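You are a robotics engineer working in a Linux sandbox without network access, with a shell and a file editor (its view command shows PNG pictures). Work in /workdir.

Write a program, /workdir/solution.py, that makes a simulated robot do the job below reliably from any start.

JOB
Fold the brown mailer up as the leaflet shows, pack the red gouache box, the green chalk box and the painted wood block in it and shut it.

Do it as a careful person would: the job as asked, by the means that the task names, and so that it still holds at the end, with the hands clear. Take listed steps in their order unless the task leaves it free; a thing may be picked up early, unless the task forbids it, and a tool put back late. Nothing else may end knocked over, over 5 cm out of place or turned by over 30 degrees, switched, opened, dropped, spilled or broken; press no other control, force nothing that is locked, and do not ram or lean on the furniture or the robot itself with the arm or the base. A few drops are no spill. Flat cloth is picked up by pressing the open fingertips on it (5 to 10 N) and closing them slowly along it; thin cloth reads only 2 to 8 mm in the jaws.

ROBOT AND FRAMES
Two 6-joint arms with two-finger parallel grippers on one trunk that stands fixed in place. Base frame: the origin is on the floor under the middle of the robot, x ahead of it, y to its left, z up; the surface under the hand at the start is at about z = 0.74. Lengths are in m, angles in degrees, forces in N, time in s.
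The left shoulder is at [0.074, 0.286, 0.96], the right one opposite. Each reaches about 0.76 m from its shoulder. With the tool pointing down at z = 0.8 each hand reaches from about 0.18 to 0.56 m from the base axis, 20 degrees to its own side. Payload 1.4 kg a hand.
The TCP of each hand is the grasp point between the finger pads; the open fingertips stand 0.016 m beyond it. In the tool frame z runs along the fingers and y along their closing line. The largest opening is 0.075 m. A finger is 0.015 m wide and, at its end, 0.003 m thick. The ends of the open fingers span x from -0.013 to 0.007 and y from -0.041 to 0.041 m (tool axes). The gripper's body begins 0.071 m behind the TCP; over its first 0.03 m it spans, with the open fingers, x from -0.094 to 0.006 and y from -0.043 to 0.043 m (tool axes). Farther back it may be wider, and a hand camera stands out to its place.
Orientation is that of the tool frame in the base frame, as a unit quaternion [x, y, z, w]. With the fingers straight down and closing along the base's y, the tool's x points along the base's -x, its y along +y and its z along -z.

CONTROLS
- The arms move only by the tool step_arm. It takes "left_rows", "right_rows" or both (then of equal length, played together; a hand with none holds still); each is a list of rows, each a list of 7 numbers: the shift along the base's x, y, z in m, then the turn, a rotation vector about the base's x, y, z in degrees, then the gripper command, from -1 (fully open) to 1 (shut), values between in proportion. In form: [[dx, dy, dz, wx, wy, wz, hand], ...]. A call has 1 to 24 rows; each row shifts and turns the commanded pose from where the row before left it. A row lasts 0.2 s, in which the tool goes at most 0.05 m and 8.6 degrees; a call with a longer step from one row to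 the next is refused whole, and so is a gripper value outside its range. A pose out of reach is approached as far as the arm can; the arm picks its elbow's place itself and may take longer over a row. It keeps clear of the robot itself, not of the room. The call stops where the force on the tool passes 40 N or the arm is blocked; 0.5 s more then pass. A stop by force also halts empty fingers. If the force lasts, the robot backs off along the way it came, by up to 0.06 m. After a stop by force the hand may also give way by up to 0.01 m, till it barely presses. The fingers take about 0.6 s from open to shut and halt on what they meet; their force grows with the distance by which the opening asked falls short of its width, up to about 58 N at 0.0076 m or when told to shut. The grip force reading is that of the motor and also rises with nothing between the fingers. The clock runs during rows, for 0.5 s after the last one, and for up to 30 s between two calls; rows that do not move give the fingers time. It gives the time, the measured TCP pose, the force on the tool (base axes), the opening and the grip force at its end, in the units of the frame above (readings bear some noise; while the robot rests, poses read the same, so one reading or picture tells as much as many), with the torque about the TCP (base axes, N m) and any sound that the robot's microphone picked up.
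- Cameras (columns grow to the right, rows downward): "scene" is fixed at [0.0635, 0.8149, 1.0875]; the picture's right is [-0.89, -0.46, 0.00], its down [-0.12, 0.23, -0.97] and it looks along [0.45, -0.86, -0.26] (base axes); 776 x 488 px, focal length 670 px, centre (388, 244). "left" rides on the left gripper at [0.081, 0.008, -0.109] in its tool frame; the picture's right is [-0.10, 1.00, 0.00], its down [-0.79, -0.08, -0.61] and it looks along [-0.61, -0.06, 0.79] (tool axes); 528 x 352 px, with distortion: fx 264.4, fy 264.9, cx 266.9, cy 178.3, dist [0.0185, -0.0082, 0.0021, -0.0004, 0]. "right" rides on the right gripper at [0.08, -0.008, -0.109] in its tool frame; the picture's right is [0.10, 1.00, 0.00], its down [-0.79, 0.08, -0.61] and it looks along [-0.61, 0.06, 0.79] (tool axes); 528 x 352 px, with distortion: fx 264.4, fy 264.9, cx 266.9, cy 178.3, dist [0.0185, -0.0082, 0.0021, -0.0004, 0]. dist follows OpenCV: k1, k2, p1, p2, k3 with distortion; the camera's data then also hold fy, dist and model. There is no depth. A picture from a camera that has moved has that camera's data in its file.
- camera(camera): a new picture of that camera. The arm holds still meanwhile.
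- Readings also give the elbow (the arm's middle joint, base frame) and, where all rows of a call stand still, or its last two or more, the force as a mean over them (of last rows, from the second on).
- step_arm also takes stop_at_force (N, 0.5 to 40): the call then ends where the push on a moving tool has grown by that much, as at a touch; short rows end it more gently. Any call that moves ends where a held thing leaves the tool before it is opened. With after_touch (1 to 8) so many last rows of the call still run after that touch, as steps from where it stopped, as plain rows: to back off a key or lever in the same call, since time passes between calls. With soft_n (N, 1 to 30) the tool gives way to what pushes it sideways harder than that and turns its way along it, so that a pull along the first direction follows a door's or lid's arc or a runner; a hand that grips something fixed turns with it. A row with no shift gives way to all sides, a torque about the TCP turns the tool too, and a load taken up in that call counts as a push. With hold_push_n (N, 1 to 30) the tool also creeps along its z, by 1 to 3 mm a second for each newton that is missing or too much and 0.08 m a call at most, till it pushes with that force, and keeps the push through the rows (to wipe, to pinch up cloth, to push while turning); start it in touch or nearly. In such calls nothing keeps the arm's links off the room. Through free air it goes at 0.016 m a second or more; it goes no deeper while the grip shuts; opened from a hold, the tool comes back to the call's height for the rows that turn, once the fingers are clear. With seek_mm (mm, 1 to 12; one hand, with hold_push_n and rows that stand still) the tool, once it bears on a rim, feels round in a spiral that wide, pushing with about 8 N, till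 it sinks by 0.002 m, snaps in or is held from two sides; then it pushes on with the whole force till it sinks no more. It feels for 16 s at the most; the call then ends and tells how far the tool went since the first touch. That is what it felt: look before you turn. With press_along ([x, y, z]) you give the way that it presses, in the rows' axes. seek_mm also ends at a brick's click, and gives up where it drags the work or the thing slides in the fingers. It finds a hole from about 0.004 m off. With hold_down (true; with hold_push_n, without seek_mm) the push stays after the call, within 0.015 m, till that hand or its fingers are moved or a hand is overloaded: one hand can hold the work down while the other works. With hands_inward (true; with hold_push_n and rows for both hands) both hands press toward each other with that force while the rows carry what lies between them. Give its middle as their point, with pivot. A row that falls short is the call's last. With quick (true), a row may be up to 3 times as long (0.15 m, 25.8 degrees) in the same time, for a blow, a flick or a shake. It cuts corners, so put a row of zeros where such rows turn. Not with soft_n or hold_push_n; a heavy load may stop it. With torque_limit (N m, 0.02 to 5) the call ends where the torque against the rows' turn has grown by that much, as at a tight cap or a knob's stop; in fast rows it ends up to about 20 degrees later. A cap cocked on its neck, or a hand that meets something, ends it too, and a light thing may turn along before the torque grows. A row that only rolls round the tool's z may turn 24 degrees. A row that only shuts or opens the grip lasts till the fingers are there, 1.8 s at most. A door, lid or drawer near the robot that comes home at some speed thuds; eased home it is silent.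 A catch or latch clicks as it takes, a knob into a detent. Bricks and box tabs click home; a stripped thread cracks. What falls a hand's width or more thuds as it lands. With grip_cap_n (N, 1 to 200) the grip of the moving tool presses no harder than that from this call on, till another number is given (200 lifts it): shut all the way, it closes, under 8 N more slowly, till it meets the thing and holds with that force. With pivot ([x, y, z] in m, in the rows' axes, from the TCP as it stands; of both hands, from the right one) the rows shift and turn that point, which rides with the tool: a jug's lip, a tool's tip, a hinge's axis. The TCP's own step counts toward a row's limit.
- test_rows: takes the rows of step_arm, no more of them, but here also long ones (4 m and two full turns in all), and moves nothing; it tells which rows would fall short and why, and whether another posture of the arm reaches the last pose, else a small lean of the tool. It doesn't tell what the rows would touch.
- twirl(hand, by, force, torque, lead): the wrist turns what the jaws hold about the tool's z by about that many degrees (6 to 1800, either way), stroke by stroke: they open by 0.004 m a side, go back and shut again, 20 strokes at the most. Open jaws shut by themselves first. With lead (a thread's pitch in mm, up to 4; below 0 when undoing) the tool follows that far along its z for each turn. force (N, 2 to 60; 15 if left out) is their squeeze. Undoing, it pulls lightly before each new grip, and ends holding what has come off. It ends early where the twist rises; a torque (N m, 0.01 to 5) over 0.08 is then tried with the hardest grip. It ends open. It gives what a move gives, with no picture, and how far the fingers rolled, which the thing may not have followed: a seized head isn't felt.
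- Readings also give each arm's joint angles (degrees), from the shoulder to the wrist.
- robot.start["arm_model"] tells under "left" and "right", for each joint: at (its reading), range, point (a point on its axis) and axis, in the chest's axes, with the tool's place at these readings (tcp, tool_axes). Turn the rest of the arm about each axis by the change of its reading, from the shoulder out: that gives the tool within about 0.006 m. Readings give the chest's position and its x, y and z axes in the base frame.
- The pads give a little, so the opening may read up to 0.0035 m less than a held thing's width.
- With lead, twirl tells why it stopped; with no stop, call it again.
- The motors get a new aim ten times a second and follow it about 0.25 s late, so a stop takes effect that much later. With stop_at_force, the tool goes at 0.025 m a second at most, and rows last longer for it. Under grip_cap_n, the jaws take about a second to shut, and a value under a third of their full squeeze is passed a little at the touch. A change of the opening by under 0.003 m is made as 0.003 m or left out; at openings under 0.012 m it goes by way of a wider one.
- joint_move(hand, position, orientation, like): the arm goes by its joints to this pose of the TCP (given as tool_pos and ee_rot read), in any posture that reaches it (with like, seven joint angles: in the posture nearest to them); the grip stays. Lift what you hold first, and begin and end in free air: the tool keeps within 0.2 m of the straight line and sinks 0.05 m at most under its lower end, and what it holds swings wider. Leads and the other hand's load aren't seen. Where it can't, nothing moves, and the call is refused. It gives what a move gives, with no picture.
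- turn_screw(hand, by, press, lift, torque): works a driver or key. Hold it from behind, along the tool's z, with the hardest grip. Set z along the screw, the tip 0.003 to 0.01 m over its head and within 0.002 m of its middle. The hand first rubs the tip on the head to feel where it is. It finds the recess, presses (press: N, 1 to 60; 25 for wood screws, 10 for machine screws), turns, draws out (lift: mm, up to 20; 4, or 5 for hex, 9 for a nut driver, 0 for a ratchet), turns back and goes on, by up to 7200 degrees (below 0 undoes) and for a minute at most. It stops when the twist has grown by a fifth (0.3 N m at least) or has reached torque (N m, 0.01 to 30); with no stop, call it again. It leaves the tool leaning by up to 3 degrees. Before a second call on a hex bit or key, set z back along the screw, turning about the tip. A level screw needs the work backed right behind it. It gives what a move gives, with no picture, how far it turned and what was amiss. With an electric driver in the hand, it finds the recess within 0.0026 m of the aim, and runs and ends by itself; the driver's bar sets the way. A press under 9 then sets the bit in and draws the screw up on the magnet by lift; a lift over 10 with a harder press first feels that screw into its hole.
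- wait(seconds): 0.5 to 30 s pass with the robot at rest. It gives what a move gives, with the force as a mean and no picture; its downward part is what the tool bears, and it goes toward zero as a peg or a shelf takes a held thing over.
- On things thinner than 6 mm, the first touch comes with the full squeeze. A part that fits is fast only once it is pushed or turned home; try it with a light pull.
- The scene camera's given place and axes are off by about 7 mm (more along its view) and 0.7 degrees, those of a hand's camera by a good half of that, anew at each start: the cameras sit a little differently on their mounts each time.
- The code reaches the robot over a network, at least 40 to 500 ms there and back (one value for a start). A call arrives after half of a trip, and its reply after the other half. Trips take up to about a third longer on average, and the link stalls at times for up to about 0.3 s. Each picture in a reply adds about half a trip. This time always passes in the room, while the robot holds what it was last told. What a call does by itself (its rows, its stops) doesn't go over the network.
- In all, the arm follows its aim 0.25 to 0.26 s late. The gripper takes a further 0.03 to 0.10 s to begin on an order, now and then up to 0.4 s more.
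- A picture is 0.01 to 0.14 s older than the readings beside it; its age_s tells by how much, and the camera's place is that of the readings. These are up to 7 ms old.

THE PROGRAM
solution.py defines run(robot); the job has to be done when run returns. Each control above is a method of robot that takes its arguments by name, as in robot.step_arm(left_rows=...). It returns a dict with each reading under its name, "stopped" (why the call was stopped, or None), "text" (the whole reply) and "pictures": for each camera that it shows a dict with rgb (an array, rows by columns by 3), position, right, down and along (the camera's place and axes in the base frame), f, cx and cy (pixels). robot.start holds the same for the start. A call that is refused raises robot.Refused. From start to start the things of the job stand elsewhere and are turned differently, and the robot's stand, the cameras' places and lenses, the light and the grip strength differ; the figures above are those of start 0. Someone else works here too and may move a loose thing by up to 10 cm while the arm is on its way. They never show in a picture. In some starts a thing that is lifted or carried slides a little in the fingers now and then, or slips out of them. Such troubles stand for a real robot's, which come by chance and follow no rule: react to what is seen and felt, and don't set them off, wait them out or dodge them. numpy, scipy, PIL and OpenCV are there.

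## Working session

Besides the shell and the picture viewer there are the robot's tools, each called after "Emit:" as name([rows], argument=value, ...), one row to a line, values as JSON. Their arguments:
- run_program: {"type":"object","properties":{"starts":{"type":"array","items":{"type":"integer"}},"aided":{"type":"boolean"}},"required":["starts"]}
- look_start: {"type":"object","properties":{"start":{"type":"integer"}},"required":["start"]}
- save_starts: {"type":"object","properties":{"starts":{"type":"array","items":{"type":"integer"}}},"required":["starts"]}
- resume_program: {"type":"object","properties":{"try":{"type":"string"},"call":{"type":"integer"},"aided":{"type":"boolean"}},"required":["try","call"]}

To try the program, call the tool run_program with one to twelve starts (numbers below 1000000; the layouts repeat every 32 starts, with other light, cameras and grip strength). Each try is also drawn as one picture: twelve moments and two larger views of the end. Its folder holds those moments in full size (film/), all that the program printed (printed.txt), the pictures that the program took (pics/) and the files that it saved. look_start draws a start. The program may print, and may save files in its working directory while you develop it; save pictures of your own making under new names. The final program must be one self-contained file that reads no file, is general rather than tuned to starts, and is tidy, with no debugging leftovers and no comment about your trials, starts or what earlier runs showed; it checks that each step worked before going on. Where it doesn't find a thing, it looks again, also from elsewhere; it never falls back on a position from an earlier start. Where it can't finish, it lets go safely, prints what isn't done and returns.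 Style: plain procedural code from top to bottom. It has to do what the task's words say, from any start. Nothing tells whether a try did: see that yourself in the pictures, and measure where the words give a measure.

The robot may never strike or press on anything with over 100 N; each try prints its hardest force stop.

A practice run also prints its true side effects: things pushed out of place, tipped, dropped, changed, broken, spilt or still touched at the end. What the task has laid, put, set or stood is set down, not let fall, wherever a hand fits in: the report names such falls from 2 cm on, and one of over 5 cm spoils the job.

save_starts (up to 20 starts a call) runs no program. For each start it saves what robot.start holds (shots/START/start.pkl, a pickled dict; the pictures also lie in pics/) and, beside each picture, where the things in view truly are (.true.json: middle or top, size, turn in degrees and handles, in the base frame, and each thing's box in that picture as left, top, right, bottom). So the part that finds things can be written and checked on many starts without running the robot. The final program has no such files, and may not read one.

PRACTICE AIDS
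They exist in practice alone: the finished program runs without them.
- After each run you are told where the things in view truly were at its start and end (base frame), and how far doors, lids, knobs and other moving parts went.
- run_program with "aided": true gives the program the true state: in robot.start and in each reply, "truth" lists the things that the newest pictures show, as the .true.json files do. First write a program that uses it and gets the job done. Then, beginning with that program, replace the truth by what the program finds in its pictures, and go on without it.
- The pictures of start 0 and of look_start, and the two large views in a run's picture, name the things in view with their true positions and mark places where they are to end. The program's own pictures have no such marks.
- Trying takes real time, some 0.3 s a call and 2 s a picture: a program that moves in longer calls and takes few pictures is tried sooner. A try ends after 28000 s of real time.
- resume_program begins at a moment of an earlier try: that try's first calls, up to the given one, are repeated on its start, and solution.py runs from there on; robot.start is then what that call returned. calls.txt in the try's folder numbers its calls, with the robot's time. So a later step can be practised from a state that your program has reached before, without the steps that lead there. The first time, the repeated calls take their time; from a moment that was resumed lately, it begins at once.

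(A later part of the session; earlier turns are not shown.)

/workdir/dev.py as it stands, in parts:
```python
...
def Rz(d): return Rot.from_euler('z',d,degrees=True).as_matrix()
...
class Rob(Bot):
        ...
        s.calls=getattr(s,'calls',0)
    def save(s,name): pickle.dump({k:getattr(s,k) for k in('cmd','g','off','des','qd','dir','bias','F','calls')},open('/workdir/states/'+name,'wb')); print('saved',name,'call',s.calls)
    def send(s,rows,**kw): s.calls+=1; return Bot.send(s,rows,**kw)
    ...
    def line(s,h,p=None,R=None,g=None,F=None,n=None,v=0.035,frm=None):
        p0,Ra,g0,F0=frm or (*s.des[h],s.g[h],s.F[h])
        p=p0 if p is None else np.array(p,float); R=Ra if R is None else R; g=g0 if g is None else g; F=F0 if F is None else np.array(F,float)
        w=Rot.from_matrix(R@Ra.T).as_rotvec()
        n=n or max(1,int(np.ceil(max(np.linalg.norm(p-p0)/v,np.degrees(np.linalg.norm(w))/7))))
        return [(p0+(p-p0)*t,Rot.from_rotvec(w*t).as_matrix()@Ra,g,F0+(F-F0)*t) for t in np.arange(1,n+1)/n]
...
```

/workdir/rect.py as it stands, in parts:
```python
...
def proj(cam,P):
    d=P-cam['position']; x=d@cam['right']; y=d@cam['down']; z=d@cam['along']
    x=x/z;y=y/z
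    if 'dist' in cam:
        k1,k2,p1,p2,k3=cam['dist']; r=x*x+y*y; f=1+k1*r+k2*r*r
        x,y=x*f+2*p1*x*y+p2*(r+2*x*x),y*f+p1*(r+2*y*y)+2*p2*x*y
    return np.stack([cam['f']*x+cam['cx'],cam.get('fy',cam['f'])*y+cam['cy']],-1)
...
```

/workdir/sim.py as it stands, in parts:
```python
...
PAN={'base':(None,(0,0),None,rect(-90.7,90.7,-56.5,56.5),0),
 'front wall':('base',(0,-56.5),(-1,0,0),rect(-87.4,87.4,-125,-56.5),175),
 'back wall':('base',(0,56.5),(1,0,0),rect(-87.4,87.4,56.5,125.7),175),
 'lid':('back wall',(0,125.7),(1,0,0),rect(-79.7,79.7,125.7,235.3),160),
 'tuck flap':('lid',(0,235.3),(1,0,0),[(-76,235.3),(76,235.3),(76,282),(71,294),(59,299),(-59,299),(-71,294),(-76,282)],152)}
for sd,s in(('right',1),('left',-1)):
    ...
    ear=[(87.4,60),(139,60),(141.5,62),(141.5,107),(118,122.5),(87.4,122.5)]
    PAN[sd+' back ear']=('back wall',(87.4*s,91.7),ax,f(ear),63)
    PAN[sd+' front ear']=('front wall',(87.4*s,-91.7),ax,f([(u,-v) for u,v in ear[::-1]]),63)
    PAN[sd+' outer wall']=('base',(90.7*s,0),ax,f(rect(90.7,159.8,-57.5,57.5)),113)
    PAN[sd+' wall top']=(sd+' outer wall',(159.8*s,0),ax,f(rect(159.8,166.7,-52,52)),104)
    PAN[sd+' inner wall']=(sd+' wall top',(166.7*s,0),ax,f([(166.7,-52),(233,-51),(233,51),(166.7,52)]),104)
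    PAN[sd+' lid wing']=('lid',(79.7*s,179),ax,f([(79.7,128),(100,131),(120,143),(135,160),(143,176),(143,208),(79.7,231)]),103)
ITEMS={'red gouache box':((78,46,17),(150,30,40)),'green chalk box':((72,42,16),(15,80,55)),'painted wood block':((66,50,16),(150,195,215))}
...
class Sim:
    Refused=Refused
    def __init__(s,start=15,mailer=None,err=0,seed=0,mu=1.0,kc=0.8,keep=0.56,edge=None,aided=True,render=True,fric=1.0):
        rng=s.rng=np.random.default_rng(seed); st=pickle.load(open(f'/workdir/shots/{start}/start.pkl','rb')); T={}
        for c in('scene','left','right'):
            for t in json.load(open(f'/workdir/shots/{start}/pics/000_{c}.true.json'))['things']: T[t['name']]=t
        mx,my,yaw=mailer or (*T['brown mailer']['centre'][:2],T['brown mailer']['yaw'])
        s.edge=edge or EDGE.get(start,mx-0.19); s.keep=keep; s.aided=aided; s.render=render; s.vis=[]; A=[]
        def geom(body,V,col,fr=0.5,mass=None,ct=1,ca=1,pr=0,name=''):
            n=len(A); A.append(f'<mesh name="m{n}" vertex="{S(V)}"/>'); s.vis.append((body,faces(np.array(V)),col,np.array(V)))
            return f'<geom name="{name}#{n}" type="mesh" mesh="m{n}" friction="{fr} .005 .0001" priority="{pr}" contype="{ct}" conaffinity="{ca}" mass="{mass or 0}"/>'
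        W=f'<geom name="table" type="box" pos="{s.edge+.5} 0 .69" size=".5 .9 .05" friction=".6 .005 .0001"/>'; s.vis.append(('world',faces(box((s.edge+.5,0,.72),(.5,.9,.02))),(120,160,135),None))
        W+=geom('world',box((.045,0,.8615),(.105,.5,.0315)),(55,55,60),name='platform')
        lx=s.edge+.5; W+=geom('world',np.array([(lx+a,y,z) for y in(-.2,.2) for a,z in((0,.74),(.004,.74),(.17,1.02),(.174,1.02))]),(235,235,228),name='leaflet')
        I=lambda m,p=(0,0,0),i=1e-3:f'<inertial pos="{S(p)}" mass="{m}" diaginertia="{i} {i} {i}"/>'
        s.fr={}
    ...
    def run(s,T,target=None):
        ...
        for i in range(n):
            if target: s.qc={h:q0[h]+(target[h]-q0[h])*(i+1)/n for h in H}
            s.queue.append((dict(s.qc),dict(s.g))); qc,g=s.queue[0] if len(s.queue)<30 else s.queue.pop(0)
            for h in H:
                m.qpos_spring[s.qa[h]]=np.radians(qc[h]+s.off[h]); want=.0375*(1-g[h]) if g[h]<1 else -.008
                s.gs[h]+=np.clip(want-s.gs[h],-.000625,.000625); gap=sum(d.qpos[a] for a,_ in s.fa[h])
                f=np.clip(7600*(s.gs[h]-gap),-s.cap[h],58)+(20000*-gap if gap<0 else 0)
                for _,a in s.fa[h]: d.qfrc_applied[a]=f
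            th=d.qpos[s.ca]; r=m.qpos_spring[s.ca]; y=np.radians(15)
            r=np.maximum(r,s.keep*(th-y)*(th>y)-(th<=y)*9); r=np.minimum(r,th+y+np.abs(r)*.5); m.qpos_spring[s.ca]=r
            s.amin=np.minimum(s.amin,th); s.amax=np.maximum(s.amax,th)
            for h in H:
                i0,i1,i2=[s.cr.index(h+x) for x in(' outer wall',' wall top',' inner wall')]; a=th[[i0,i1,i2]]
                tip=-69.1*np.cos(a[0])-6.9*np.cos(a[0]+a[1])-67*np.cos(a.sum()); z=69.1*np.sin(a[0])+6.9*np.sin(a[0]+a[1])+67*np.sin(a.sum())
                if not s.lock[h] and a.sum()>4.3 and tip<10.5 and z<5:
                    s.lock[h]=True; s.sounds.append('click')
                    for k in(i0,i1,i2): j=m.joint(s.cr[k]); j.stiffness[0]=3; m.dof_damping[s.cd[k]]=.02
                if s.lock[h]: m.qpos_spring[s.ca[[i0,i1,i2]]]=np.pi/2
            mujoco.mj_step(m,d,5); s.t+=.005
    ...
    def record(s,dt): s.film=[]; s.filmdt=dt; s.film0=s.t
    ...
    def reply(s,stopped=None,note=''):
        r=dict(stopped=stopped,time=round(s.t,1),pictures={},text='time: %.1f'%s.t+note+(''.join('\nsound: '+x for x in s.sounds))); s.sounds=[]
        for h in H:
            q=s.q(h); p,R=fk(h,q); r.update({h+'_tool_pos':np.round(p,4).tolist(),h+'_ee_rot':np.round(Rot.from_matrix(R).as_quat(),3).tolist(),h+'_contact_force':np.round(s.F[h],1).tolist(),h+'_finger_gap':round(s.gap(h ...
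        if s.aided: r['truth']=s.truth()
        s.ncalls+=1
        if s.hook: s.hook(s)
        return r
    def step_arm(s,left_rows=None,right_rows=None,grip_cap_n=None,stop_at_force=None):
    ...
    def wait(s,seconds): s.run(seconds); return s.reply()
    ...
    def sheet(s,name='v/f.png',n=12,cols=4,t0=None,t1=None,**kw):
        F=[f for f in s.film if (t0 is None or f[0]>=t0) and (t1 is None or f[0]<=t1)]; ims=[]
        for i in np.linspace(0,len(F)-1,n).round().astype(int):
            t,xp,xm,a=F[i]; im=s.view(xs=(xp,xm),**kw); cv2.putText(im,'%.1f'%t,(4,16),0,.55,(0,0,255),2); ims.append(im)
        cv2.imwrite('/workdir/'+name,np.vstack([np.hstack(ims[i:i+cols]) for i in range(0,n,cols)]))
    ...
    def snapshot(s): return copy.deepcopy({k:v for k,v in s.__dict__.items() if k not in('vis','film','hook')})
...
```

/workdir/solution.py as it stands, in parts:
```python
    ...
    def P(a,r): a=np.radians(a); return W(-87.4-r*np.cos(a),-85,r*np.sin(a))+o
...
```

```bash
cd /workdir
python3 - <<'E'
s=open('/workdir/sim.py').read()
old=s[s.index("            th=d.qpos[s.ca]; r=m.qpos_spring"):s.index("            s.amin=np.minimum")]
new='''            th=d.qpos[s.ca]; r=m.qpos_spring[s.ca]; y=np.radians(17); sg=np.sign(th); A=np.abs(th); r=r*sg
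            slow=np.minimum(s.keep*A,A-y); fast=np.minimum(slow,s.keep*.85*(A-y)); r=np.where((slow>r)&(A>y),r+(slow-r)*.005/3.5,r); r=np.where(A>y,np.maximum(r,fast),r); r=r*sg
            back=np.radians(31); r=np.where(r>0,np.minimum(r,np.maximum(th+back,0)),np.maximum(r,np.minimum(th-back,0))); m.qpos_spring[s.ca]=r
'''
s=s.replace(old,new).replace('keep=0.56','keep=0.6').replace('edge=None,aided','edge=None,items=None,aided')
s=s.replace("        s.edge=edge or","        for n,(x,y,w) in zip(ITEMS,items or []): T[n]=dict(centre=[x,y],yaw=w)\n        s.edge=edge or")
open('/workdir/sim.py','w').write(s)
E
cat > motion.py <<'E'
import numpy as np
from scipy.spatial.transform import Rotation

HANDS = {1: 'left', -1: 'right'}       # a hand is named by the sign of y on its side
TABLE = 740.0
FINGER_TIP = 16.0
OPEN = 75.0
LIMITS = np.array([[-148, 173], [-88, 118], [2, 175], [-88, 88], [2, 178], [-118, 118.0]])
STIFFNESS = np.array([80, 80, 80, 10, 10, 10.0])
FRICTION_LAG = np.array([0.3, 1.45, 1.0, 1.7, 1.5, 1.8])
FLANGE = np.array([[0, 0, 1.0], [0, 1, 0], [-1, 0, 0]])
DOWN = np.diag([-1.0, 1, -1])
state = {}


class Trouble(Exception):
    pass


def sin(angle):
    return np.sin(np.radians(angle))


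def cos(angle):
    return np.cos(np.radians(angle))


def rot_x(angle):
    c, s = cos(angle), sin(angle)
    return np.array([[1, 0, 0], [0, c, -s], [0, s, c]])


def rot_y(angle):
    c, s = cos(angle), sin(angle)
    return np.array([[c, 0, s], [0, 1, 0], [-s, 0, c]])


def rot_z(angle):
    c, s = cos(angle), sin(angle)
    return np.array([[c, -s, 0], [s, c, 0], [0, 0, 1]])


def turn_vector(rot):
    return Rotation.from_matrix(rot).as_rotvec(degrees=True)


def turn_matrix(vector):
    return Rotation.from_rotvec(vector, degrees=True).as_matrix()


def wrap(angle, period=360):
    return (angle + period / 2) % period - period / 2


def forward(hand, q):
    rot = rot_z(-hand * q[0])
    pos = np.array([60, 300 * hand, 960.0]) + rot @ [20, 0, 0]
    rot = rot @ rot_y(q[1])
    pos = pos + rot @ [0, 0, 264]
    rot = rot @ rot_y(q[2] - 90)
    pos = pos + rot @ [245, 0, 60]
    rot = rot @ rot_y(q[3])
    pos = pos + rot @ [74, 0, 0]
    rot = rot @ rot_z(hand * (q[4] - 90)) @ rot_x(-hand * q[5])
    return pos + rot @ [166.3, 0, -44], rot @ FLANGE


def inverse(hand, pos, rot):
    wrist = pos - 166.3 * rot[:, 2] - 44 * rot[:, 0] - [60, 300 * hand, 960]
    azimuth = np.degrees(np.arctan2(wrist[1], wrist[0]))
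    m = rot_z(-azimuth) @ rot @ FLANGE.T
    pitch, yaw, roll = np.degrees([np.arctan2(-m[2, 0], m[0, 0]), np.arcsin(m[1, 0]), np.arctan2(-m[1, 2], m[1, 1])])
    out, up = np.hypot(wrist[0], wrist[1]) - 20 - 74 * cos(pitch), wrist[2] + 74 * sin(pitch)
    span, forearm = np.hypot(out, up), np.hypot(245, 60)
    rise = np.arctan2(up, out) + np.arccos(min(1, (264 ** 2 + span ** 2 - forearm ** 2) / (528 * span)))
    dip = np.degrees(np.arctan2(60, 245) - np.arctan2(up - 264 * np.sin(rise), out - 264 * np.cos(rise)))
    rise = np.degrees(rise)
    q = np.array([-hand * azimuth, 90 - rise, dip + rise, pitch - dip, 90 + hand * yaw, -hand * roll])
    return q, min((q - LIMITS[:, 0]).min(), (LIMITS[:, 1] - q).min(), 264 + forearm - span)


def tip_of(hand, q):
    pos, rot = forward(hand, q)
    return pos + FINGER_TIP * rot[:, 2], rot


def reading(hand, name):
    return np.array(state['reply'][HANDS[hand] + '_' + name])


def read_pose(hand):
    return 1000 * reading(hand, 'tool_pos'), Rotation.from_quat(reading(hand, 'ee_rot')).as_matrix()


def read_joints(hand):
    return inverse(hand, *read_pose(hand))[0]


def read_tip(hand):
    return tip_of(hand, read_joints(hand) + state[hand]['offsets'])


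def read_gap(hand):
    return 1000 * float(reading(hand, 'finger_gap'))


def start_from_readings(hand):
    arm = state[hand]
    at, rot = read_tip(hand)
    arm.update(command=read_pose(hand), joints=read_joints(hand), heading=np.zeros(6))
    arm['aim'] = dict(at=at, rot=rot, gap=arm['aim']['gap'] if 'aim' in arm else read_gap(hand), push=np.zeros(3))


def path(hand, keys):
    points = [state[hand]['aim']]
    for key in keys:
        first = points[-1]
        last = {name: np.asarray(key.get(name, first[name]), float) for name in first}
        turn = turn_vector(last['rot'] @ first['rot'].T)
        rows = int(np.ceil(max(np.linalg.norm(last['at'] - first['at']) / key.get('step', 35), np.linalg.norm(turn) / 7,
                               abs(last['gap'] - first['gap']) / 25, key.get('rows', 1))))
        for t in np.arange(1, rows + 1) / rows:
            point = {name: first[name] + t * (last[name] - first[name]) for name in ('at', 'gap', 'push')}
            points.append(dict(point, rot=turn_matrix(t * turn) @ first['rot']))
    return points[1:]


def command_for(hand, point):
    arm = state[hand]
    q, margin = inverse(hand, point['at'] - FINGER_TIP * point['rot'][:, 2], point['rot'])
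    if margin < 0:
        raise Trouble('a place is out of reach of the %s arm %s %s %s' % (HANDS[hand], point['at'].round(), q.round(), margin))
    state['margin'] = min(state.get('margin', 99), margin)
    levers = np.array([tip_of(hand, q + 0.01 * axis)[0] - tip_of(hand, q)[0] for axis in np.eye(6)]) / np.radians(0.01) / 1000
    q = q - arm['offsets']
    arm['heading'] = np.clip(arm['heading'] + (q - arm['joints']) / 0.25, -1, 1)
    arm['joints'], arm['aim'] = q, point
    return forward(hand, q + FRICTION_LAG * arm['heading'] + np.degrees(levers @ point['push'] / STIFFNESS))


def move_both(keys, **options):
    poses = {}
    for hand in keys:
        arm = state[hand]
        poses[hand] = [(*arm['command'], arm['aim']['gap'])]
        poses[hand] += [(*command_for(hand, point), point['gap']) for point in path(hand, keys[hand])]
        arm['command'] = poses[hand][-1][:2]
    rows = {hand: [] for hand in keys}
    for i in range(1, max(map(len, poses.values()))):
        steps = {}
        for hand, p in poses.items():
            a, b = p[min(i - 1, len(p) - 1)], p[min(i, len(p) - 1)]
            steps[hand] = (b[0] - a[0]) / 1000, turn_vector(b[1] @ a[1].T), np.clip(1 - 2 * b[2] / OPEN, -1, 1)
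        parts = int(max(max(np.linalg.norm(shift) / 0.049, np.linalg.norm(turn) / 8.5) for shift, turn, _ in steps.values())) + 1
        for hand, (shift, turn, grip) in steps.items():
            rows[hand] += [np.r_[shift / parts, turn / parts, grip].tolist()] * parts
    for i in range(0, len(rows[hand]), 24):
        reply = state['robot'].step_arm(**{HANDS[h] + '_rows': rows[h][i:i + 24] for h in rows}, **options)
        state['reply'] = reply
        if reply['stopped'] or 'out of reach' in reply['text']:
            for hand in keys:
                start_from_readings(hand)
            raise Trouble('a move was cut short: ' + reply['text'])


def move(hand, *keys, **options):
    move_both({hand: keys}, **options)


def pause(seconds):
    state['reply'] = state['robot'].wait(seconds=seconds)
E
cat > acts.py <<'E'
from motion import *
def note(tag, hand=None): pass

def place(hand, ahead, out, up):
    """Point given from the middle of the base panel: away from the robot, towards the hand's side, above the table."""
    x, y, yaw = state['box']
    return np.array([x, y, TABLE]) + rot_z(wrap(yaw, 90)) @ [ahead, hand * out, up]

def facing(hand, lean, pitch=0, spin=0):
    """Tool axes: body leaning out to the hand's side by lean and back to the robot by pitch; spin turns the camera inwards."""
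    return rot_z(wrap(state['box'][2], 90)) @ rot_x(-hand * lean) @ rot_y(-pitch) @ rot_z(hand * spin) @ DOWN

def key(hand, ahead, out, up, lean, pitch=0, spin=0, gap=0, finger=0, push=(0, 0, 0), **pace):
    """finger 1: the point is the tip of the outer finger, -1: of the inner one. push: ahead, out, up."""
    rot = facing(hand, lean, pitch, spin)
    at = place(hand, ahead, out, up) - finger * hand * max(gap, 0) / 2 * rot[:, 1]
    return dict(at=at, rot=rot, gap=gap, push=place(hand, *push) - place(hand, 0, 0, 0), **pace)

def rise(hand, up=150):
    at = state[hand]['aim']['at']
    return [dict(push=np.zeros(3), at=at + [0, 0, 6]), dict(at=[at[0], at[1], max(TABLE + up, at[2] + 6)])]

def hold(hand, ahead, out, lean, pitch=0, force=12, over=110):
    k = lambda up, **kw: key(hand, ahead, out, up, lean, pitch, **kw)
    return [k(over), k(25), k(13, rows=2), k(3, step=3), k(3, push=(0, 0, -force), rows=3)]

def lift_edge(hand, ahead, hinge, length, first=32, second=50):
    edge = hinge + length
    k = lambda out, up, **kw: key(hand, ahead, out, up, 15, gap=38, finger=1, **kw)
    arc = lambda a, r, f=0, **kw: k(hinge + r * cos(a), r * sin(a), push=(0, -f * cos(a), -f * sin(a)), **kw)
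    move(hand, k(edge + 10, 60), k(edge + 10, 20), k(edge + 10, 9, rows=2), k(edge + 10, 0, step=3), k(edge + 10, 0, push=(0, 0, -3), rows=2),
         k(edge, 0, push=(0, 0, -3), step=3), k(edge, 0, push=(0, -6, -3), rows=3))
    note('push', hand)
    move(hand, arc(0, length, 6), arc(4, length, 6), *[arc(a, length, 6) for a in np.linspace(10, first, 4)])
    note('first', hand)
    move(hand, arc(first, length + 8, rows=2), k(edge + 10, length * sin(first)), k(edge + 10, 9), k(edge + 10, 0, step=3, push=(0, 0, -1)))
    note('back', hand)
    move(hand, k(edge - 6, 0, step=4, push=(0, 0, -1)), arc(15, length - 8, rows=2), arc(30, length - 10, rows=2), arc(second, length - 12, rows=2))
    note('second', hand)
    move(hand, arc(second - 15, length + 5), k(edge + 20, 35))
    note('set', hand)

def front_wall(hand, angle=143):
    move(-hand, *hold(-hand, 10, 40, 40)); note('hold', -hand)
    lift_edge(hand, 25, 56.5, 68.5)
    arc = lambda a, lean, r=52, **kw: key(hand, 10, 56.5 + r * cos(a) + 3 * sin(a), 1.5 + r * sin(a) - 3 * cos(a), lean, **kw)
    move(hand, key(hand, 10, 145, 25, 45), key(hand, 10, 140, 9, 45), arc(12, 45, 58, rows=2), *[arc(a, min(45, 45 - (a - 80) * .4)) for a in np.linspace(25, angle, 9)])
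    note('over', hand); pause(6); note('dwell')
    move(hand, *[arc(a, 30) for a in np.linspace(angle, 70, 4)[1:]], key(hand, 10, 110, 110, 30)); note('free', hand)
    move(-hand, *rise(-hand, 120))

def back_wall(hand, angle=140):
    move(-hand, *hold(-hand, 0, 18, 22, over=120)); note('hold', -hand)
    lift_edge(hand, 0, 235.3, 63.7, second=58)
    k = lambda out, up, lean=50, **kw: key(hand, -20, out, up, lean, **kw)
    arc = lambda a, lean, r=52, **kw: k(56.5 + r * cos(a) + 3 * sin(a), 1.5 + r * sin(a) - 3 * cos(a), lean, **kw)
    move(hand, k(315, 25, 45), k(310, 9, 45), k(283, 8, 45, step=12), k(268, 25, step=12), k(245, 60, step=15), k(215, 80, step=15)); note('up', hand)
    move(hand, k(170, 75, step=15), k(130, 58, step=15), arc(45, 50, step=15)); note('in', hand)
    move(hand, *[arc(a, 50 - max(a - 80, 0) * .3) for a in np.linspace(55, angle, 8)])
    note('over', hand); pause(6); note('dwell')
    move(hand, *[arc(a, 55) for a in np.linspace(angle, 70, 4)[1:]], k(150, 40, 60), k(260, 60, 60), k(300, 120, 30)); note('free', hand)
    move(-hand, *rise(-hand, 120))
E
cat > loc.py <<'E'
"""run acts on the local stand-in"""
import os,time,pickle,copy,numpy as np
np.set_printoptions(precision=1,suppress=True,linewidth=200)
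from sim import Sim
import motion,acts
from motion import *
SH={'front wall':'F','back wall':'B','lid':'Lid','tuck flap':'T','left ':'l','right ':'r','front ear':'fe','back ear':'be','outer wall':'O','wall top':'t','inner wall':'I','lid wing':'W'}
def short(n):
    n=n[13:]
    for a,b in SH.items():
        if n==a or (a not in('lid',) and a in n): n=n.replace(a,b)
    return n
def truth(): return state['reply'].get('truth') or []
def box_truth():
    for t in truth():
        if t['name']=='brown mailer': return np.array([t['centre'][0]*1000,t['centre'][1]*1000,t['yaw']])
def note(tag,hand=None):
    o='%5.1f %-7s'%(state['reply']['time'],tag); Rb=rot_z(wrap(state['box'][2],90))
    if hand:
        p,R=read_tip(hand); a=state[hand]['aim']; m=np.array([1,hand,1])
        o+=' %s e%s w%s F%s g%.0f'%(HANDS[hand][0],((p-a['at'])@Rb*m).round().astype(int),turn_vector(R@a['rot'].T).round().astype(int),(reading(hand,'contact_force')@Rb*m).round().astype(int),read_gap(hand))
    o+=' '+' '.join('%s%d'%(short(t['name'])+'=',round(t['now'])) for t in truth() if abs(t.get('now',0))>1.5)
    b=box_truth()
    if b is not None and np.abs(b-state['box']).max()>1.5: o+=' box%s'%(b-state['box']).round().astype(int)
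    for t in truth():
        if t['name']=='brown mailer' and t['tilt']: o+=' tilt%d'%t['tilt']
    if state.get('margin',99)<8: o+=' margin%d'%state['margin']
    state['margin']=99
    for l in state['reply']['text'].split('\n'):
        if 'sound' in l or 'heard' in l: o+=' '+l
    r=state['robot']
    if isinstance(r,Sim):
        t=r.touch; r.touch={}; g={}
        for (a,b),f in t.items():
            if f>.05 and (not hand or a.startswith(HANDS[hand]) or 'finger' not in a or b not in('base',)):
                k=a[0]+a.split()[-1].replace('finger','f').split('.')[0]+'|'+short(' '*13+b); g[k]=max(g.get(k,0),f)
        o+='  {'+' '.join('%s %.1f'%x for x in g.items())+'}'
    print(o)
acts.note=note
def begin(s,exact=True):
    state.clear(); state.update(robot=s,reply=s.start)
    for h in HANDS: state[h]=dict(offsets=s.off[HANDS[h]].copy() if exact else np.zeros(6)); start_from_readings(h)
    state['box']=box_truth()
def save(name):
    s=state['robot']; pickle.dump((s.snapshot(),s.vis,{k:v for k,v in state.items() if k!='robot'}),open('/workdir/states/'+name,'wb'))
def load(name):
    snap,vis,st=pickle.load(open('/workdir/states/'+name,'rb')); s=Sim.__new__(Sim); s.__dict__.update(snap); s.vis=vis; s.film=[]; s.hook=None; s.filmdt=None
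    state.clear(); state.update(st,robot=s); return s
FAR=[(.33,-.45,0),(.5,-.45,0),(.45,.52,0)]
E
cat > t2.py <<'E'
from loc import *
s=Sim(15,mailer=(.40,-.08,0),items=FAR,render=False); begin(s); t0=time.time()
acts.front_wall(-1); s.record(.2)
acts.back_wall(1); save('walls'); print(time.time()-t0)
s.sheet(az=180,el=15,dist=.75,at=(.4,.02,.86),t0=s.film0+17)
E
python3 t2.py
```

```text
  4.4 hold    l e[-1  2  1] w[0 0 0] F[ 0  1 13] g0   {lf1|base 6.8 lf-1|base 7.0}
 11.4 push    r e[0 0 1] w[0 0 0] F[0 8 6] g38   {rf-1|table 11.2 rf-1|F 9.7}
 13.2 first   r e[-1  1 -1] w[0 0 0] F[0 6 3] g38 F=30  {rf-1|F 7.9}
 15.2 back    r e[-2  1  1] w[0 0 0] F[0 1 9] g38 F=7  {rf-1|F 3.5 rf-1|table 8.8}
 17.8 second  r e[-1  8  1] w[-1  0  0] F[0 3 1] g38 F=48  {rf-1|table 23.7 rf-1|F 4.7}
 18.8 set     r e[1 4 1] w[ 0  0 -1] F[0 0 0] g38 F=17  {rf-1|F 2.6}
 22.8 over    r e[0 4 4] w[-1  0  0] F[0 2 4] g0 F=135 rfe=-2 lfe=-2  {rf1|F 8.4 rf-1|F 2.5}
 28.8 dwell   F=135  {lf1|base 7.7 lf-1|base 7.8 rf1|F 1.9 rf-1|F 2.0}
 31.0 free    r e[5 2 5] w[ 0 -1  0] F[0 0 0] g0 F=78  {rf1|F 1.6 rf-1|F 1.6}
 36.4 hold    r e[-2 -3  0] w[0 0 0] F[-2  2 21] g0 F=78  {rf1|base 10.5 rf-1|base 10.4}
 41.8 push    l e[ 0 12  0] w[2 0 1] F[ 0  9 14] g38 F=78  {lf1|table 16.3}
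 43.6 first   l e[-2  2 -3] w[1 0 0] F[0 4 1] g38 F=78 T=27  {lf1|table 7.0 lf1|T 10.3}
 45.6 back    l e[-1  5  0] w[1 0 0] F[ 0  1 10] g38 F=78 T=5 box[ 2 -1  0]  {lf1|T 4.7 lf1|table 13.7}
 48.2 second  l e[ 3  7 -1] w[ 3 -1  0] F[0 0 0] g38 F=78 T=5 box[ 2 -1  0]  {lf1|table 15.0}
 49.4 set     l e[-1  5 -2] w[1 0 0] F[0 0 0] g38 F=78 T=5 box[ 2 -2  0]  {}
 53.4 up      l e[ 0 -1  1] w[0 0 0] F[0 0 0] g0 F=78 T=27 box[ 3 -2  0]  {lf1|T 7.7 lf-1|T 7.6}
 56.0 in      l e[-2 -1 -1] w[0 0 0] F[0 0 0] g0 F=78 T=27 box[ 3 -3  0]  {}
 58.2 over    l e[-2 -2  0] w[0 0 0] F[0 0 0] g0 F=78 T=27 box[ 3 -3  0]  {}
 64.2 dwell   F=78 T=27 box[ 4 -4  0]  {rf1|base 12.7 rf-1|base 12.5}
 68.6 free    l e[ 2 -1  3] w[ 0 -1  0] F[0 0 0] g0 F=78 T=27 box[ 4 -5  0]  {}
31.691482067108154
```

```bash
cd /workdir; cat cal1.py rect.py; cat runs/006_start15/solution.py; grep -v '^\s*$' runs/011_start15/printed.txt | cut -c1-200; cat shots/15/pics/000_left.json
```

```text
from fit0 import *
import glob,os
np.set_printoptions(precision=2)
def grav(h,q):
    # gravity torque per joint from rough link masses
    def U(q):
        p,R,L,R5=fk(h,q,1); pts=[(L[0]+L[1])/2,(L[1]+L[2])/2,(L[2]+L[3])/2,L[3]+R[:,2]*0.03,p-0.1*R[:,2]-0.04*R[:,0]]
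        return 9.81*sum(m*x[2] for m,x in zip([1.47,0.98,0.47,0.4,0.7],pts))
    return np.array([-(U(q+np.eye(6)[j]*.01)-U(q))/np.radians(.01) for j in range(6)])
if not os.path.exists('cal_obs.pkl'):
    O={}
    for st in [2,21,15]:
        m,sc,D=pickle.load(open(f'runs/006_start{st}/cal.pkl','rb'))
        for h in ('left','right'):
            L=[]
            for d in D:
                if d['h']!=h: continue
                cm,ok,tg,Q=fit(d['cam'],m['centre'],m['yaw'],True)
                N=np.c_[NS,0*NS[:,0]]@Rz(m['yaw']).T; p=proj(cm,Q); t=proj(cm,Q+1e-3*np.cross(N,[0,0,1]))-p; n=np.c_[t[:,1],-t[:,0]]; n/=np.linalg.norm(n,axis=1)[:,None]
                cam={k:v for k,v in d['cam'].items() if k!='rgb'}; cm.pop('rgb')
                L.append(dict(cam=cam,cm=cm,Q=Q[ok],tg=tg[ok],n=n[ok],q=ik(h,*d['pose'])[0],pose=d['pose'],lag=ik(h,*d['cmd'])[0]-ik(h,*d['pose'])[0]))
            O[st,h]=L
    pickle.dump(O,open('cal_obs.pkl','wb'))
O=pickle.load(open('cal_obs.pkl','rb'))
for (st,h),L in O.items():
    for o in L:
        p,R=o['pose']; c=o['cam']; o['Rc']=R.T@np.c_[c['right'],c['down'],c['along']]; o['pc']=R.T@(c['position']-p); o['g']=grav(h,o['q'])
    print(st,h,[len(o['Q']) for o in L],'own',np.round(np.mean([np.abs(((proj(o['cm'],o['Q'])-o['tg'])*o['n']).sum(1)).mean() for o in L]),2))
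    for name,use in [('off',[0,0]),('+grav',[1,0]),('+lash',[0,1]),('both',[1,1])]:
        def cams(x):
            for o in L:
                p,R=fk(h,o['q']+x[:6]+use[0]*x[12:18]*o['g']+use[1]*x[18:24]*np.tanh(o['lag']/0.3)); Rc=R@Rot.from_rotvec(x[6:9],degrees=True).as_matrix()@o['Rc']
                yield dict(o['cam'],position=p+R@(o['pc']+x[9:12]/1000),right=Rc[:,0],down=Rc[:,1],along=Rc[:,2]),o,p
        def res(x): return np.r_[np.concatenate([((proj(c,o['Q'])-o['tg'])*o['n']).sum(1) for c,o,p in cams(x)]),x[:6]/3,x[6:9]/.5*3,x[9:12]/3*3,x[12:18]*3,x[18:]*3]
        r=least_squares(res,np.zeros(24),loss='soft_l1'); x=r.x
        print('  ',name,'%.2f'%np.abs(r.fun).mean(),x[:6],x[6:9],x[9:12],x[12:18] if use[0] else '',x[18:] if use[1] else '')
    print('   tcp err',np.mean([p-o['pose'][0] for c,o,p in cams(x)],0)*1000,np.std([p-o['pose'][0] for c,o,p in cams(x)],0)*1000)
import json,numpy as np,cv2,pickle
def proj(cam,P):
    d=P-cam['position']; x=d@cam['right']; y=d@cam['down']; z=d@cam['along']
    x=x/z;y=y/z
    if 'dist' in cam:
        k1,k2,p1,p2,k3=cam['dist']; r=x*x+y*y; f=1+k1*r+k2*r*r
        x,y=x*f+2*p1*x*y+p2*(r+2*x*x),y*f+p1*(r+2*y*y)+2*p2*x*y
    return np.stack([cam['f']*x+cam['cx'],cam.get('fy',cam['f'])*y+cam['cy']],-1)
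if __name__=='__main__':
  out=[]
  for i in [6,4,21,8]:
    s=pickle.load(open(f'shots/{i}/start.pkl','rb'))
    m=json.load(open(f'shots/{i}/pics/000_scene.true.json'))['things'][0]
    a=np.radians(m['yaw']); c=np.array(m['centre'])
    u,v=np.meshgrid(np.arange(-0.28,0.28,0.0007),np.arange(0.34,-0.16,-0.0007))
    P=np.stack([c[0]+u*np.cos(a)-v*np.sin(a),c[1]+u*np.sin(a)+v*np.cos(a),0*u+0.743],-1)
    cam=s['pictures']['scene']; p=proj(cam,P).astype('f4')
    out.append(cv2.remap(cam['rgb'][...,::-1].copy(),p[...,0],p[...,1],cv2.INTER_CUBIC))
  cv2.imwrite('v/rect.png',np.vstack([np.hstack(out[:2]),np.hstack(out[2:])]))
import sys; sys.path.insert(0,'/workdir')
from dev import *
def run(robot):
    b=Bot(robot); t0=time.time(); print('wall',t0)
    m=b.thing('brown mailer'); c=np.array(m['centre']); rng=np.random.default_rng(1); D=[]
    for h in ('left','right'): D.append(dict(h=h,cam=robot.start['pictures'][h],q=np.delete(b.last[h+'_joint angles'],2),pose=b.pose(h),cmd=b.cmd[h]))
    for k in range(12):
        T={}
        for h,s in (('left',1),('right',-1)):
            while 1:
                p=c+[rng.uniform(-0.06,0.1),s*rng.uniform(0.11,0.2),rng.uniform(0.09,0.2)]
                R=Rz(rng.uniform(-70,70)-s*30)@Rx(rng.uniform(-30,30))@Ry(rng.uniform(-25,30))@DOWN
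                q,mg=ik(h,p,R); cp=p+R@[0.081,0,-0.109]; d=R.T@(c+[0.03,0,0]-cp); d/=np.linalg.norm(d)
                if mg>8 and d@[-0.35,0,0.94]>0.85 and min(s*(x[1]-c[1]) for x in fk(h,q,1)[2]+[cp,p+R@[-0.094,0,-0.06]])>0.08: break
            T[h]=(p,R,1)
        t=time.time(); ts=b.last['time']; b.go(**T); t1=time.time()
        for h in T:
            D.append(dict(h=h,cam=b.pic(h),q=np.delete(b.last[h+'_joint angles'],2),pose=b.pose(h),cmd=b.cmd[h]))
            print(h[0],np.round(ik(h,*b.pose(h))[0]-ik(h,*b.cmd[h])[0],2),np.round(D[-1]['q']-D[-3]['q']),b.force(h))
        print('real %.1f sim %.1f pics %.1f'%(t1-t,b.last['time']-ts,time.time()-t1))
    pickle.dump((m,robot.start['pictures']['scene'],D),open('cal.pkl','wb'))
    print(time.time()-t0, b.last['time']); print('\n'*3000)
open15 push l t11.7 uvz [-122.1  -83.5    1.9] e [ 0.8  1.5 -3. ] [0.2 1.  1.4] F [-4.  -1.7  1.4] gap 0.0381 {} (0, 0, 1, -86.0, 0)
2 l t13.5 uvz [-121.7  -83.     3.1] e [ 1.2  2.  -3.8] [0.2 1.  1.5] F [-4.2 -0.  -1.7] gap 0.0384 {} (0, 0, 1, -86.0, 0)
8 l t14.9 uvz [-121.4  -82.7    8.9] e [ 0.5  2.3 -4. ] [0.5 0.9 1.4] F [-2.6  0.2 -1.6] gap 0.0381 {'left front ear': 6.3} (0, 0, 1, -86.0, 0)
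saved s15b call 8
67.68623471260071 14.9
{"position": [0.1834, 0.0822, 1.0895], "right": [0.104, 0.9945, 0.0091], "down": [0.7721, -0.0865, 0.6296], "along": [0.6269, -0.0585, -0.7769], "f": 264.4, "cx": 266.9, "cy": 178.3, "fy": 264.9, "dist": [0.0185, -0.0082, 0.0021, -0.0004, 0], "model": "radial", "age_s": 0.035}
```

```bash
cd /workdir; python3 - <<'E'
import cv2,numpy as np,glob
ims=[]
for i in [0,4,9,13,17,22,27,29]:
    r=[cv2.resize(cv2.imread(f'shots/{i}/pics/000_{c}.png'),(264,176),interpolation=cv2.INTER_AREA) for c in('scene','left','right')]
    ims.append(np.hstack(r))
cv2.imwrite('v/a.png',np.vstack([np.hstack(ims[i:i+2]) for i in range(0,8,2)]))
E
```

```text
(no output)
```

View /workdir/v/a.png

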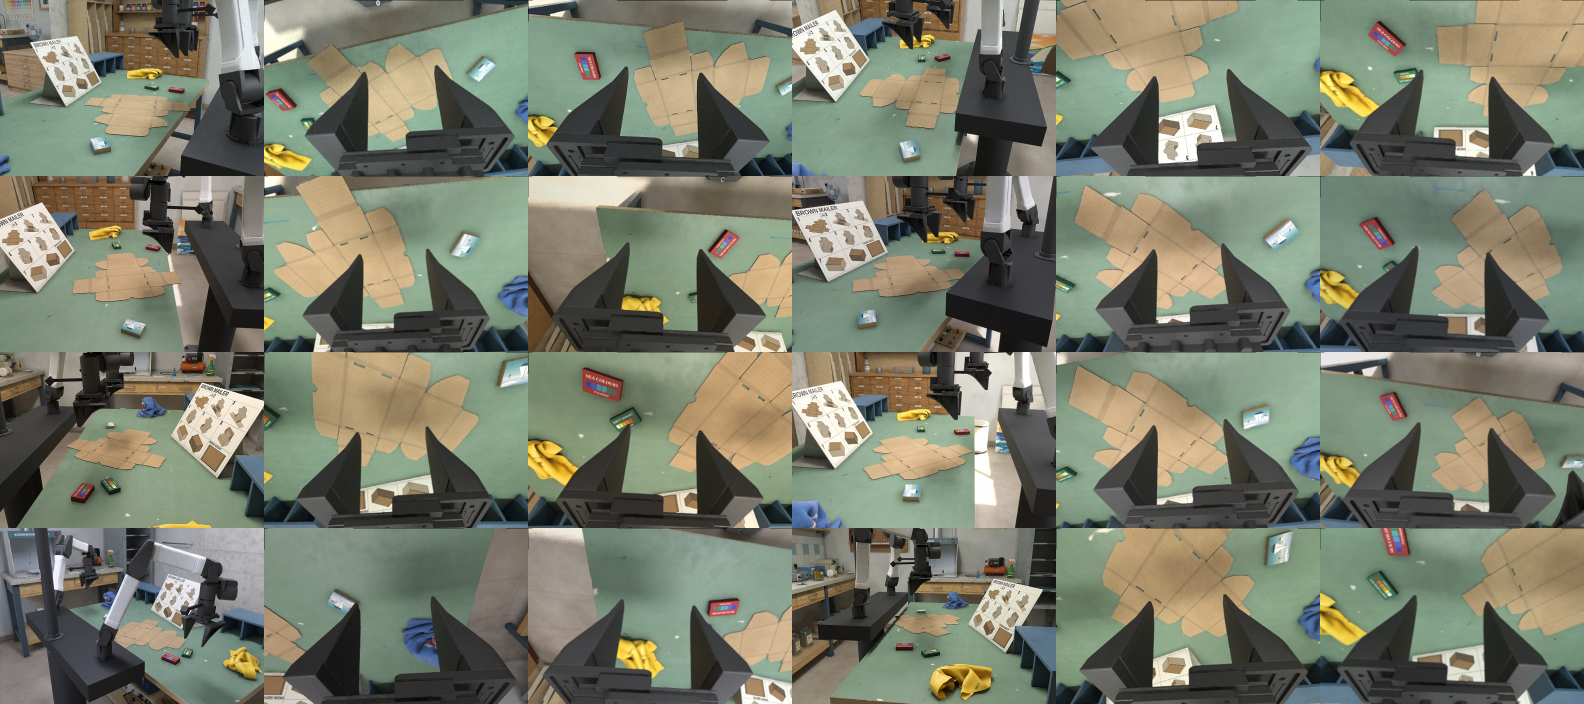

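```bash
cd /workdir; python3 cal1.py | grep -v -e '+grav' -e '+lash' | cut -c1-230; python3 - <<'E'
from motion import *
import pickle
E=[];P=[]
for i in range(32):
    s=pickle.load(open(f'shots/{i}/start.pkl','rb')); state['reply']=s
    for h in HANDS:
        p,R=forward(h,np.delete(reading(h,'joint angles'),2)); E.append(np.linalg.norm(p-read_pose(h)[0])); P.append(np.r_[p[0],h*p[1],p[2],np.linalg.norm(turn_vector(R@DOWN.T))])
        c=s['pictures'][HANDS[h]]
        if i in(0,7,19): p,R=read_pose(h); print(h,(R.T@(np.array(c['position'])*1000-p)).round(1),(R.T@np.array([c['right'],c['along']]).T).T.round(3).ravel(),c['f'],c['cx'],c['cy'],c['rgb'].shape)
print(max(E),np.min(P,0),np.max(P,0)); print([k for k in s])
E
```

```text
2 left [262, 248, 243, 237, 247, 199, 190, 205, 228, 216, 208, 174, 225] own 0.76
   off 1.25 [ 1.78 -0.11  0.76 -1.93  3.52 -0.48] [-0.55 -0.37  0.24] [ 10.32  -0.15 -10.3 ]  
   both 1.05 [ 1.7  -1.74  0.29 -1.5   3.44 -0.71] [-0.44 -0.13  0.03] [ 9.34 -0.43 -4.83] [-0.    0.07  0.12  0.84  1.95 -0.01] [-0.16 -0.09 -0.06 -0.14  0.01 -0.12]
   tcp err [ 1.12 -1.09  0.68] [1.1  1.41 2.88]
2 right [72, 71, 29, 142, 73, 143, 126, 66, 101, 78, 63, 131, 21] own 0.58
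   off 1.67 [-1.87  0.99 -1.11  3.3  -0.21 -0.91] [-0.73 -0.14 -0.21] [-2.55  2.19  4.56]  
   both 1.06 [-1.12  3.85 -1.58  3.7  -0.21 -0.26] [-0.05 -0.52 -0.05] [2.66 1.25 1.07] [ 0.   -0.17 -0.21  0.93 -3.18 -0.06] [-0.33 -0.13 -0.32 -0.5  -0.3   0.19]
   tcp err [-2.48 -5.35 -1.39] [1.31 1.72 1.96]
21 left [296, 283, 264, 255, 245, 277, 186, 170, 183, 267, 212, 194, 170] own 0.79
   off 1.55 [ 0.94 -0.25  1.63 -2.74  1.58 -3.1 ] [-0.52 -0.46  0.03] [ 0.13 -4.1  -0.36]  
   both 1.17 [ 1.09 -1.98  1.33 -1.95  1.87 -2.95] [-0.12 -0.34  0.02] [-0.33 -2.04  6.  ] [0.   0.1  0.02 0.87 0.81 0.09] [ 0.04 -0.06  0.04 -0.16  0.12 -0.53]
   tcp err [ 1.05  0.94 -1.05] [1.82 1.31 2.5 ]
21 right [240, 154, 237, 250, 184, 271, 214, 270, 277, 199, 248, 275, 267] own 0.81
   off 1.68 [-1.84  0.88  0.56  0.53 -0.77  3.42] [-0.79  0.23 -0.29] [-5.23 -2.66 -1.19]  
   both 1.15 [-1.3   2.1   0.26  0.54 -0.54  3.64] [-0.64 -0.18 -0.03] [-2.82 -4.25 -2.03] [-0.   -0.1  -0.02  0.35 -1.46  0.31] [-0.24  0.06  0.04 -0.18 -0.09 -0.17]
   tcp err [-2.2  -4.5  -6.51] [2.8  2.37 1.45]
15 left [332, 288, 246, 258, 277, 194, 182, 163, 281, 201, 182, 165, 231] own 0.8
   off 1.79 [ 1.08  0.79  0.1  -1.28  2.85 -2.14] [-1.07  0.04  0.12] [  1.9   -4.14 -11.51]  
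   both 1.08 [ 1.29  0.44 -0.17 -0.3   3.7  -1.96] [-0.45  0.05  0.09] [ 2.14 -2.1  -5.35] [ 0.    0.   -0.12  1.21 -2.06  0.03] [-0.21 -0.16 -0.08 -0.21 -0.26 -0.3 ]
   tcp err [ 3.46  0.12 -2.54] [1.81 1.47 2.87]
15 right [109, 161, 207, 171, 242, 165, 232, 255, 160, 231, 248, 250, 231] own 0.72
   off 1.75 [ 0.4  -1.36  3.28 -4.87 -0.07  5.31] [-0.45 -1.47  0.8 ] [  7.18  -0.34 -11.24]  
   both 1.21 [-0.28 -4.64  5.18 -6.19 -0.6   5.44] [-0.6  -0.49  0.13] [  0.24  -1.8  -11.65] [-0.    0.24  0.02  0.03  0.64  0.37] [-0.17 -0.03  0.01  0.02 -0.12 -0.18]
   tcp err [-2.35  2.59 -7.07] [2.9  1.34 1.94]
1 [  81.6    7.5 -109.4] [-0.097  0.995  0.    -0.609 -0.059  0.791] 264.4 266.9 178.3 (352, 528, 3)
-1 [  80.7   -7.4 -109.5] [ 0.099  0.995  0.001 -0.609  0.06   0.791] 264.4 266.9 178.3 (352, 528, 3)
1 [  79.2    7.7 -109.5] [-0.097  0.995  0.002 -0.608 -0.061  0.791] 264.4 266.9 178.3 (352, 528, 3)
-1 [  80.2   -8.5 -109.5] [ 0.097  0.995  0.002 -0.61   0.058  0.79 ] 264.4 266.9 178.3 (352, 528, 3)
1 [  79.5    7.2 -109.3] [-0.096  0.995 -0.001 -0.609 -0.058  0.791] 264.4 266.9 178.3 (352, 528, 3)
-1 [  80.4   -8.2 -109.5] [ 0.098  0.995 -0.001 -0.61   0.061  0.79 ] 264.4 266.9 178.3 (352, 528, 3)
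0.7946652176114894 [ 2.47864833e+02 -8.20186798e+00  9.50233697e+02  6.00464429e-01] [ 365.09795067  572.74237315 1020.83620832    2.14335837]
['stopped', 'text', 'time', 'left_tool_pos', 'left_ee_rot', 'left_contact_force', 'left_moment', 'left_finger_gap', 'left_gripper_force', 'left_joint angles', 'left_elbow', 'right_tool_pos', 'right_ee_rot', 'right_contact_force', 'right_moment', 'right_finger_gap', 'right_gripper_force', 'right_joint angles', 'right_elbow', 'chest position', 'chest axes', 'pictures', 'arm_model']
```

```bash
cd /workdir; python3 - <<'E'
import cv2,numpy as np,glob
ims=[]
for i in [0,4,9,13,17,22]:
    im=cv2.imread(f'shots/{i}/pics/000_left.png')
    ims.append(cv2.resize(im[115:215,160:400],None,fx=3,fy=3,interpolation=cv2.INTER_CUBIC))
cv2.imwrite('v/a.png',np.vstack([np.hstack(ims[i:i+2]) for i in range(0,6,2)]))
E
```

```text
(no output)
```

View /workdir/v/a.png

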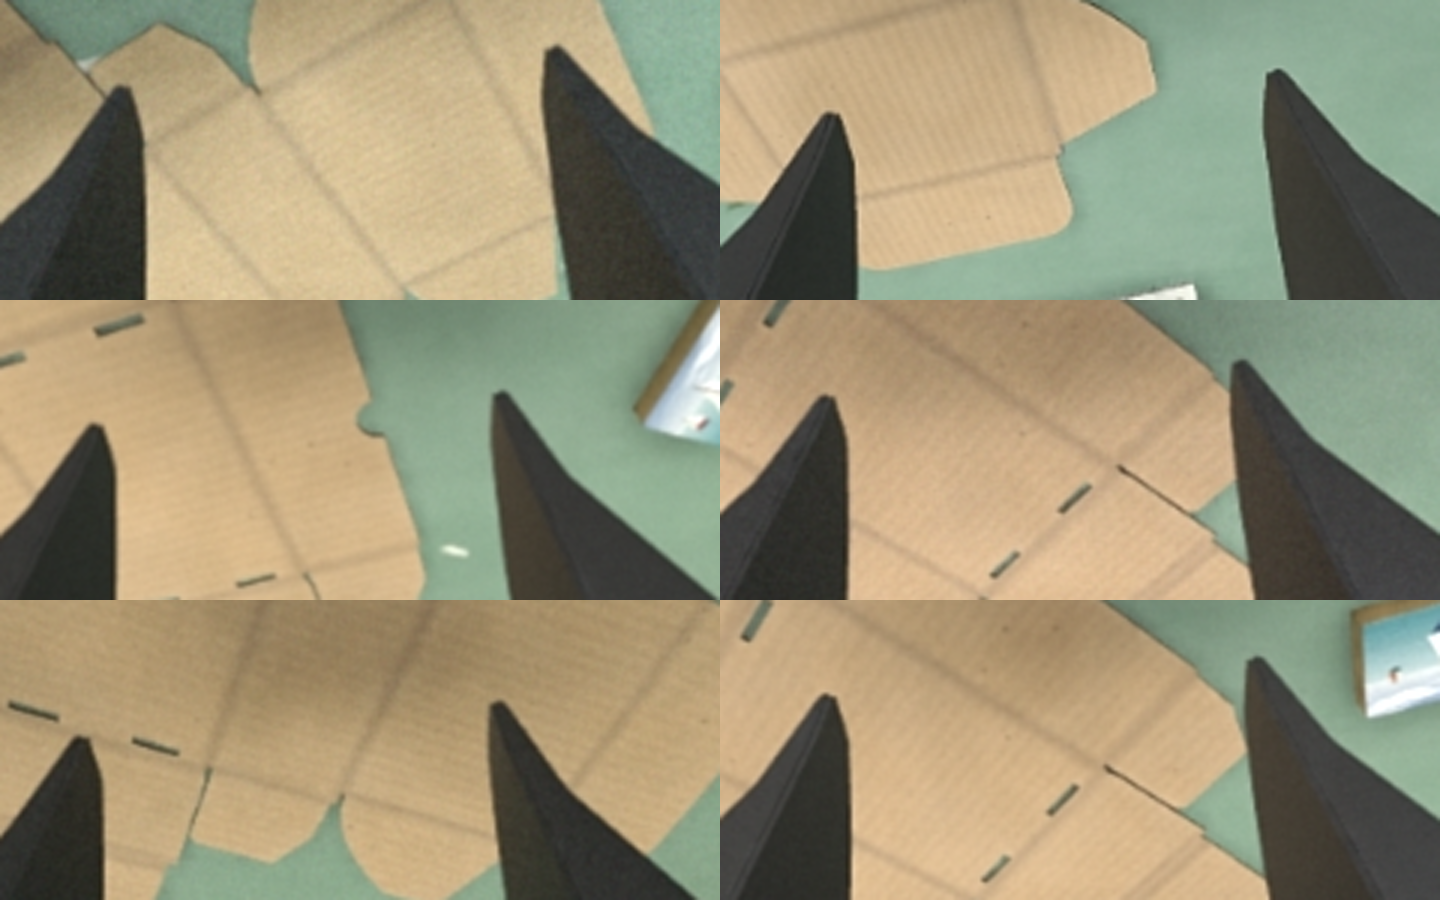

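```bash
cd /workdir; cat > avg.py <<'E'
from fit0 import *
import collections
sz=collections.Counter()
for i in range(32):
    for t in json.load(open(f'shots/{i}/pics/000_scene.true.json'))['things']:
        if 'size' in t: sz[t['name'],tuple(t['size'])]+=1
print(sz)
O=pickle.load(open('cal_obs.pkl','rb')); u,v=np.meshgrid(np.arange(-260,260.1,.5),np.arange(320,-140,-.5)); A=np.zeros(u.shape+(3,)); Wt=np.zeros(u.shape)
for st in [2,21,15]:
    m,sc,D=pickle.load(open(f'runs/006_start{st}/cal.pkl','rb')); P=np.stack([u,v,0*u],-1)/1000@Rz(m['yaw']).T+[*m['centre'][:2],.743]
    for h in('left','right'):
        for d,o in zip([d for d in D if d['h']==h],O[st,h]):
            if len(o['Q'])<180: continue
            p=proj(o['cm'],P).astype('f4'); im=cv2.remap(d['cam']['rgb'],p[...,0],p[...,1],cv2.INTER_CUBIC).astype('f4')
            w=cv2.erode((cv2.blur(im.mean(2),(9,9))>75).astype('u1'),np.ones((25,25)))*(.3/np.linalg.norm(P-o['cm']['position'],axis=2))**6
            A+=im*w[...,None]; Wt+=w
A=A+A[:,::-1]; Wt=Wt+Wt[:,::-1]; A/=Wt[...,None]+1e-9; np.save('states/avg.npy',A.astype('f4'))
im=cv2.resize(A[:,520:,::-1].astype('u1'),None,fx=1.7,fy=1.7,interpolation=cv2.INTER_CUBIC)
pt=lambda a,b:(int((a*2+.5)*1.7-.5),int(((320-b)*2+.5)*1.7-.5))
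for a,b in half: cv2.circle(im,pt(a,b),2,(0,0,255),-1)
for a in range(0,260,20): cv2.putText(im,str(a),pt(a,-133),0,.4,(0,0,0)); cv2.line(im,pt(a,-130),pt(a,-140),(0,0,0))
cv2.imwrite('v/a.png',im)
E
python3 avg.py
```

```text
Counter({('brown mailer', (0.181, 0.113, 0.003)): 32, ('red gouache box', (0.078, 0.046, 0.017)): 32, ('brown mailer inside', (0.137, 0.086)): 32, ('green chalk box', (0.072, 0.042, 0.016)): 32, ('painted wood block', (0.066, 0.05, 0.016)): 32})
```

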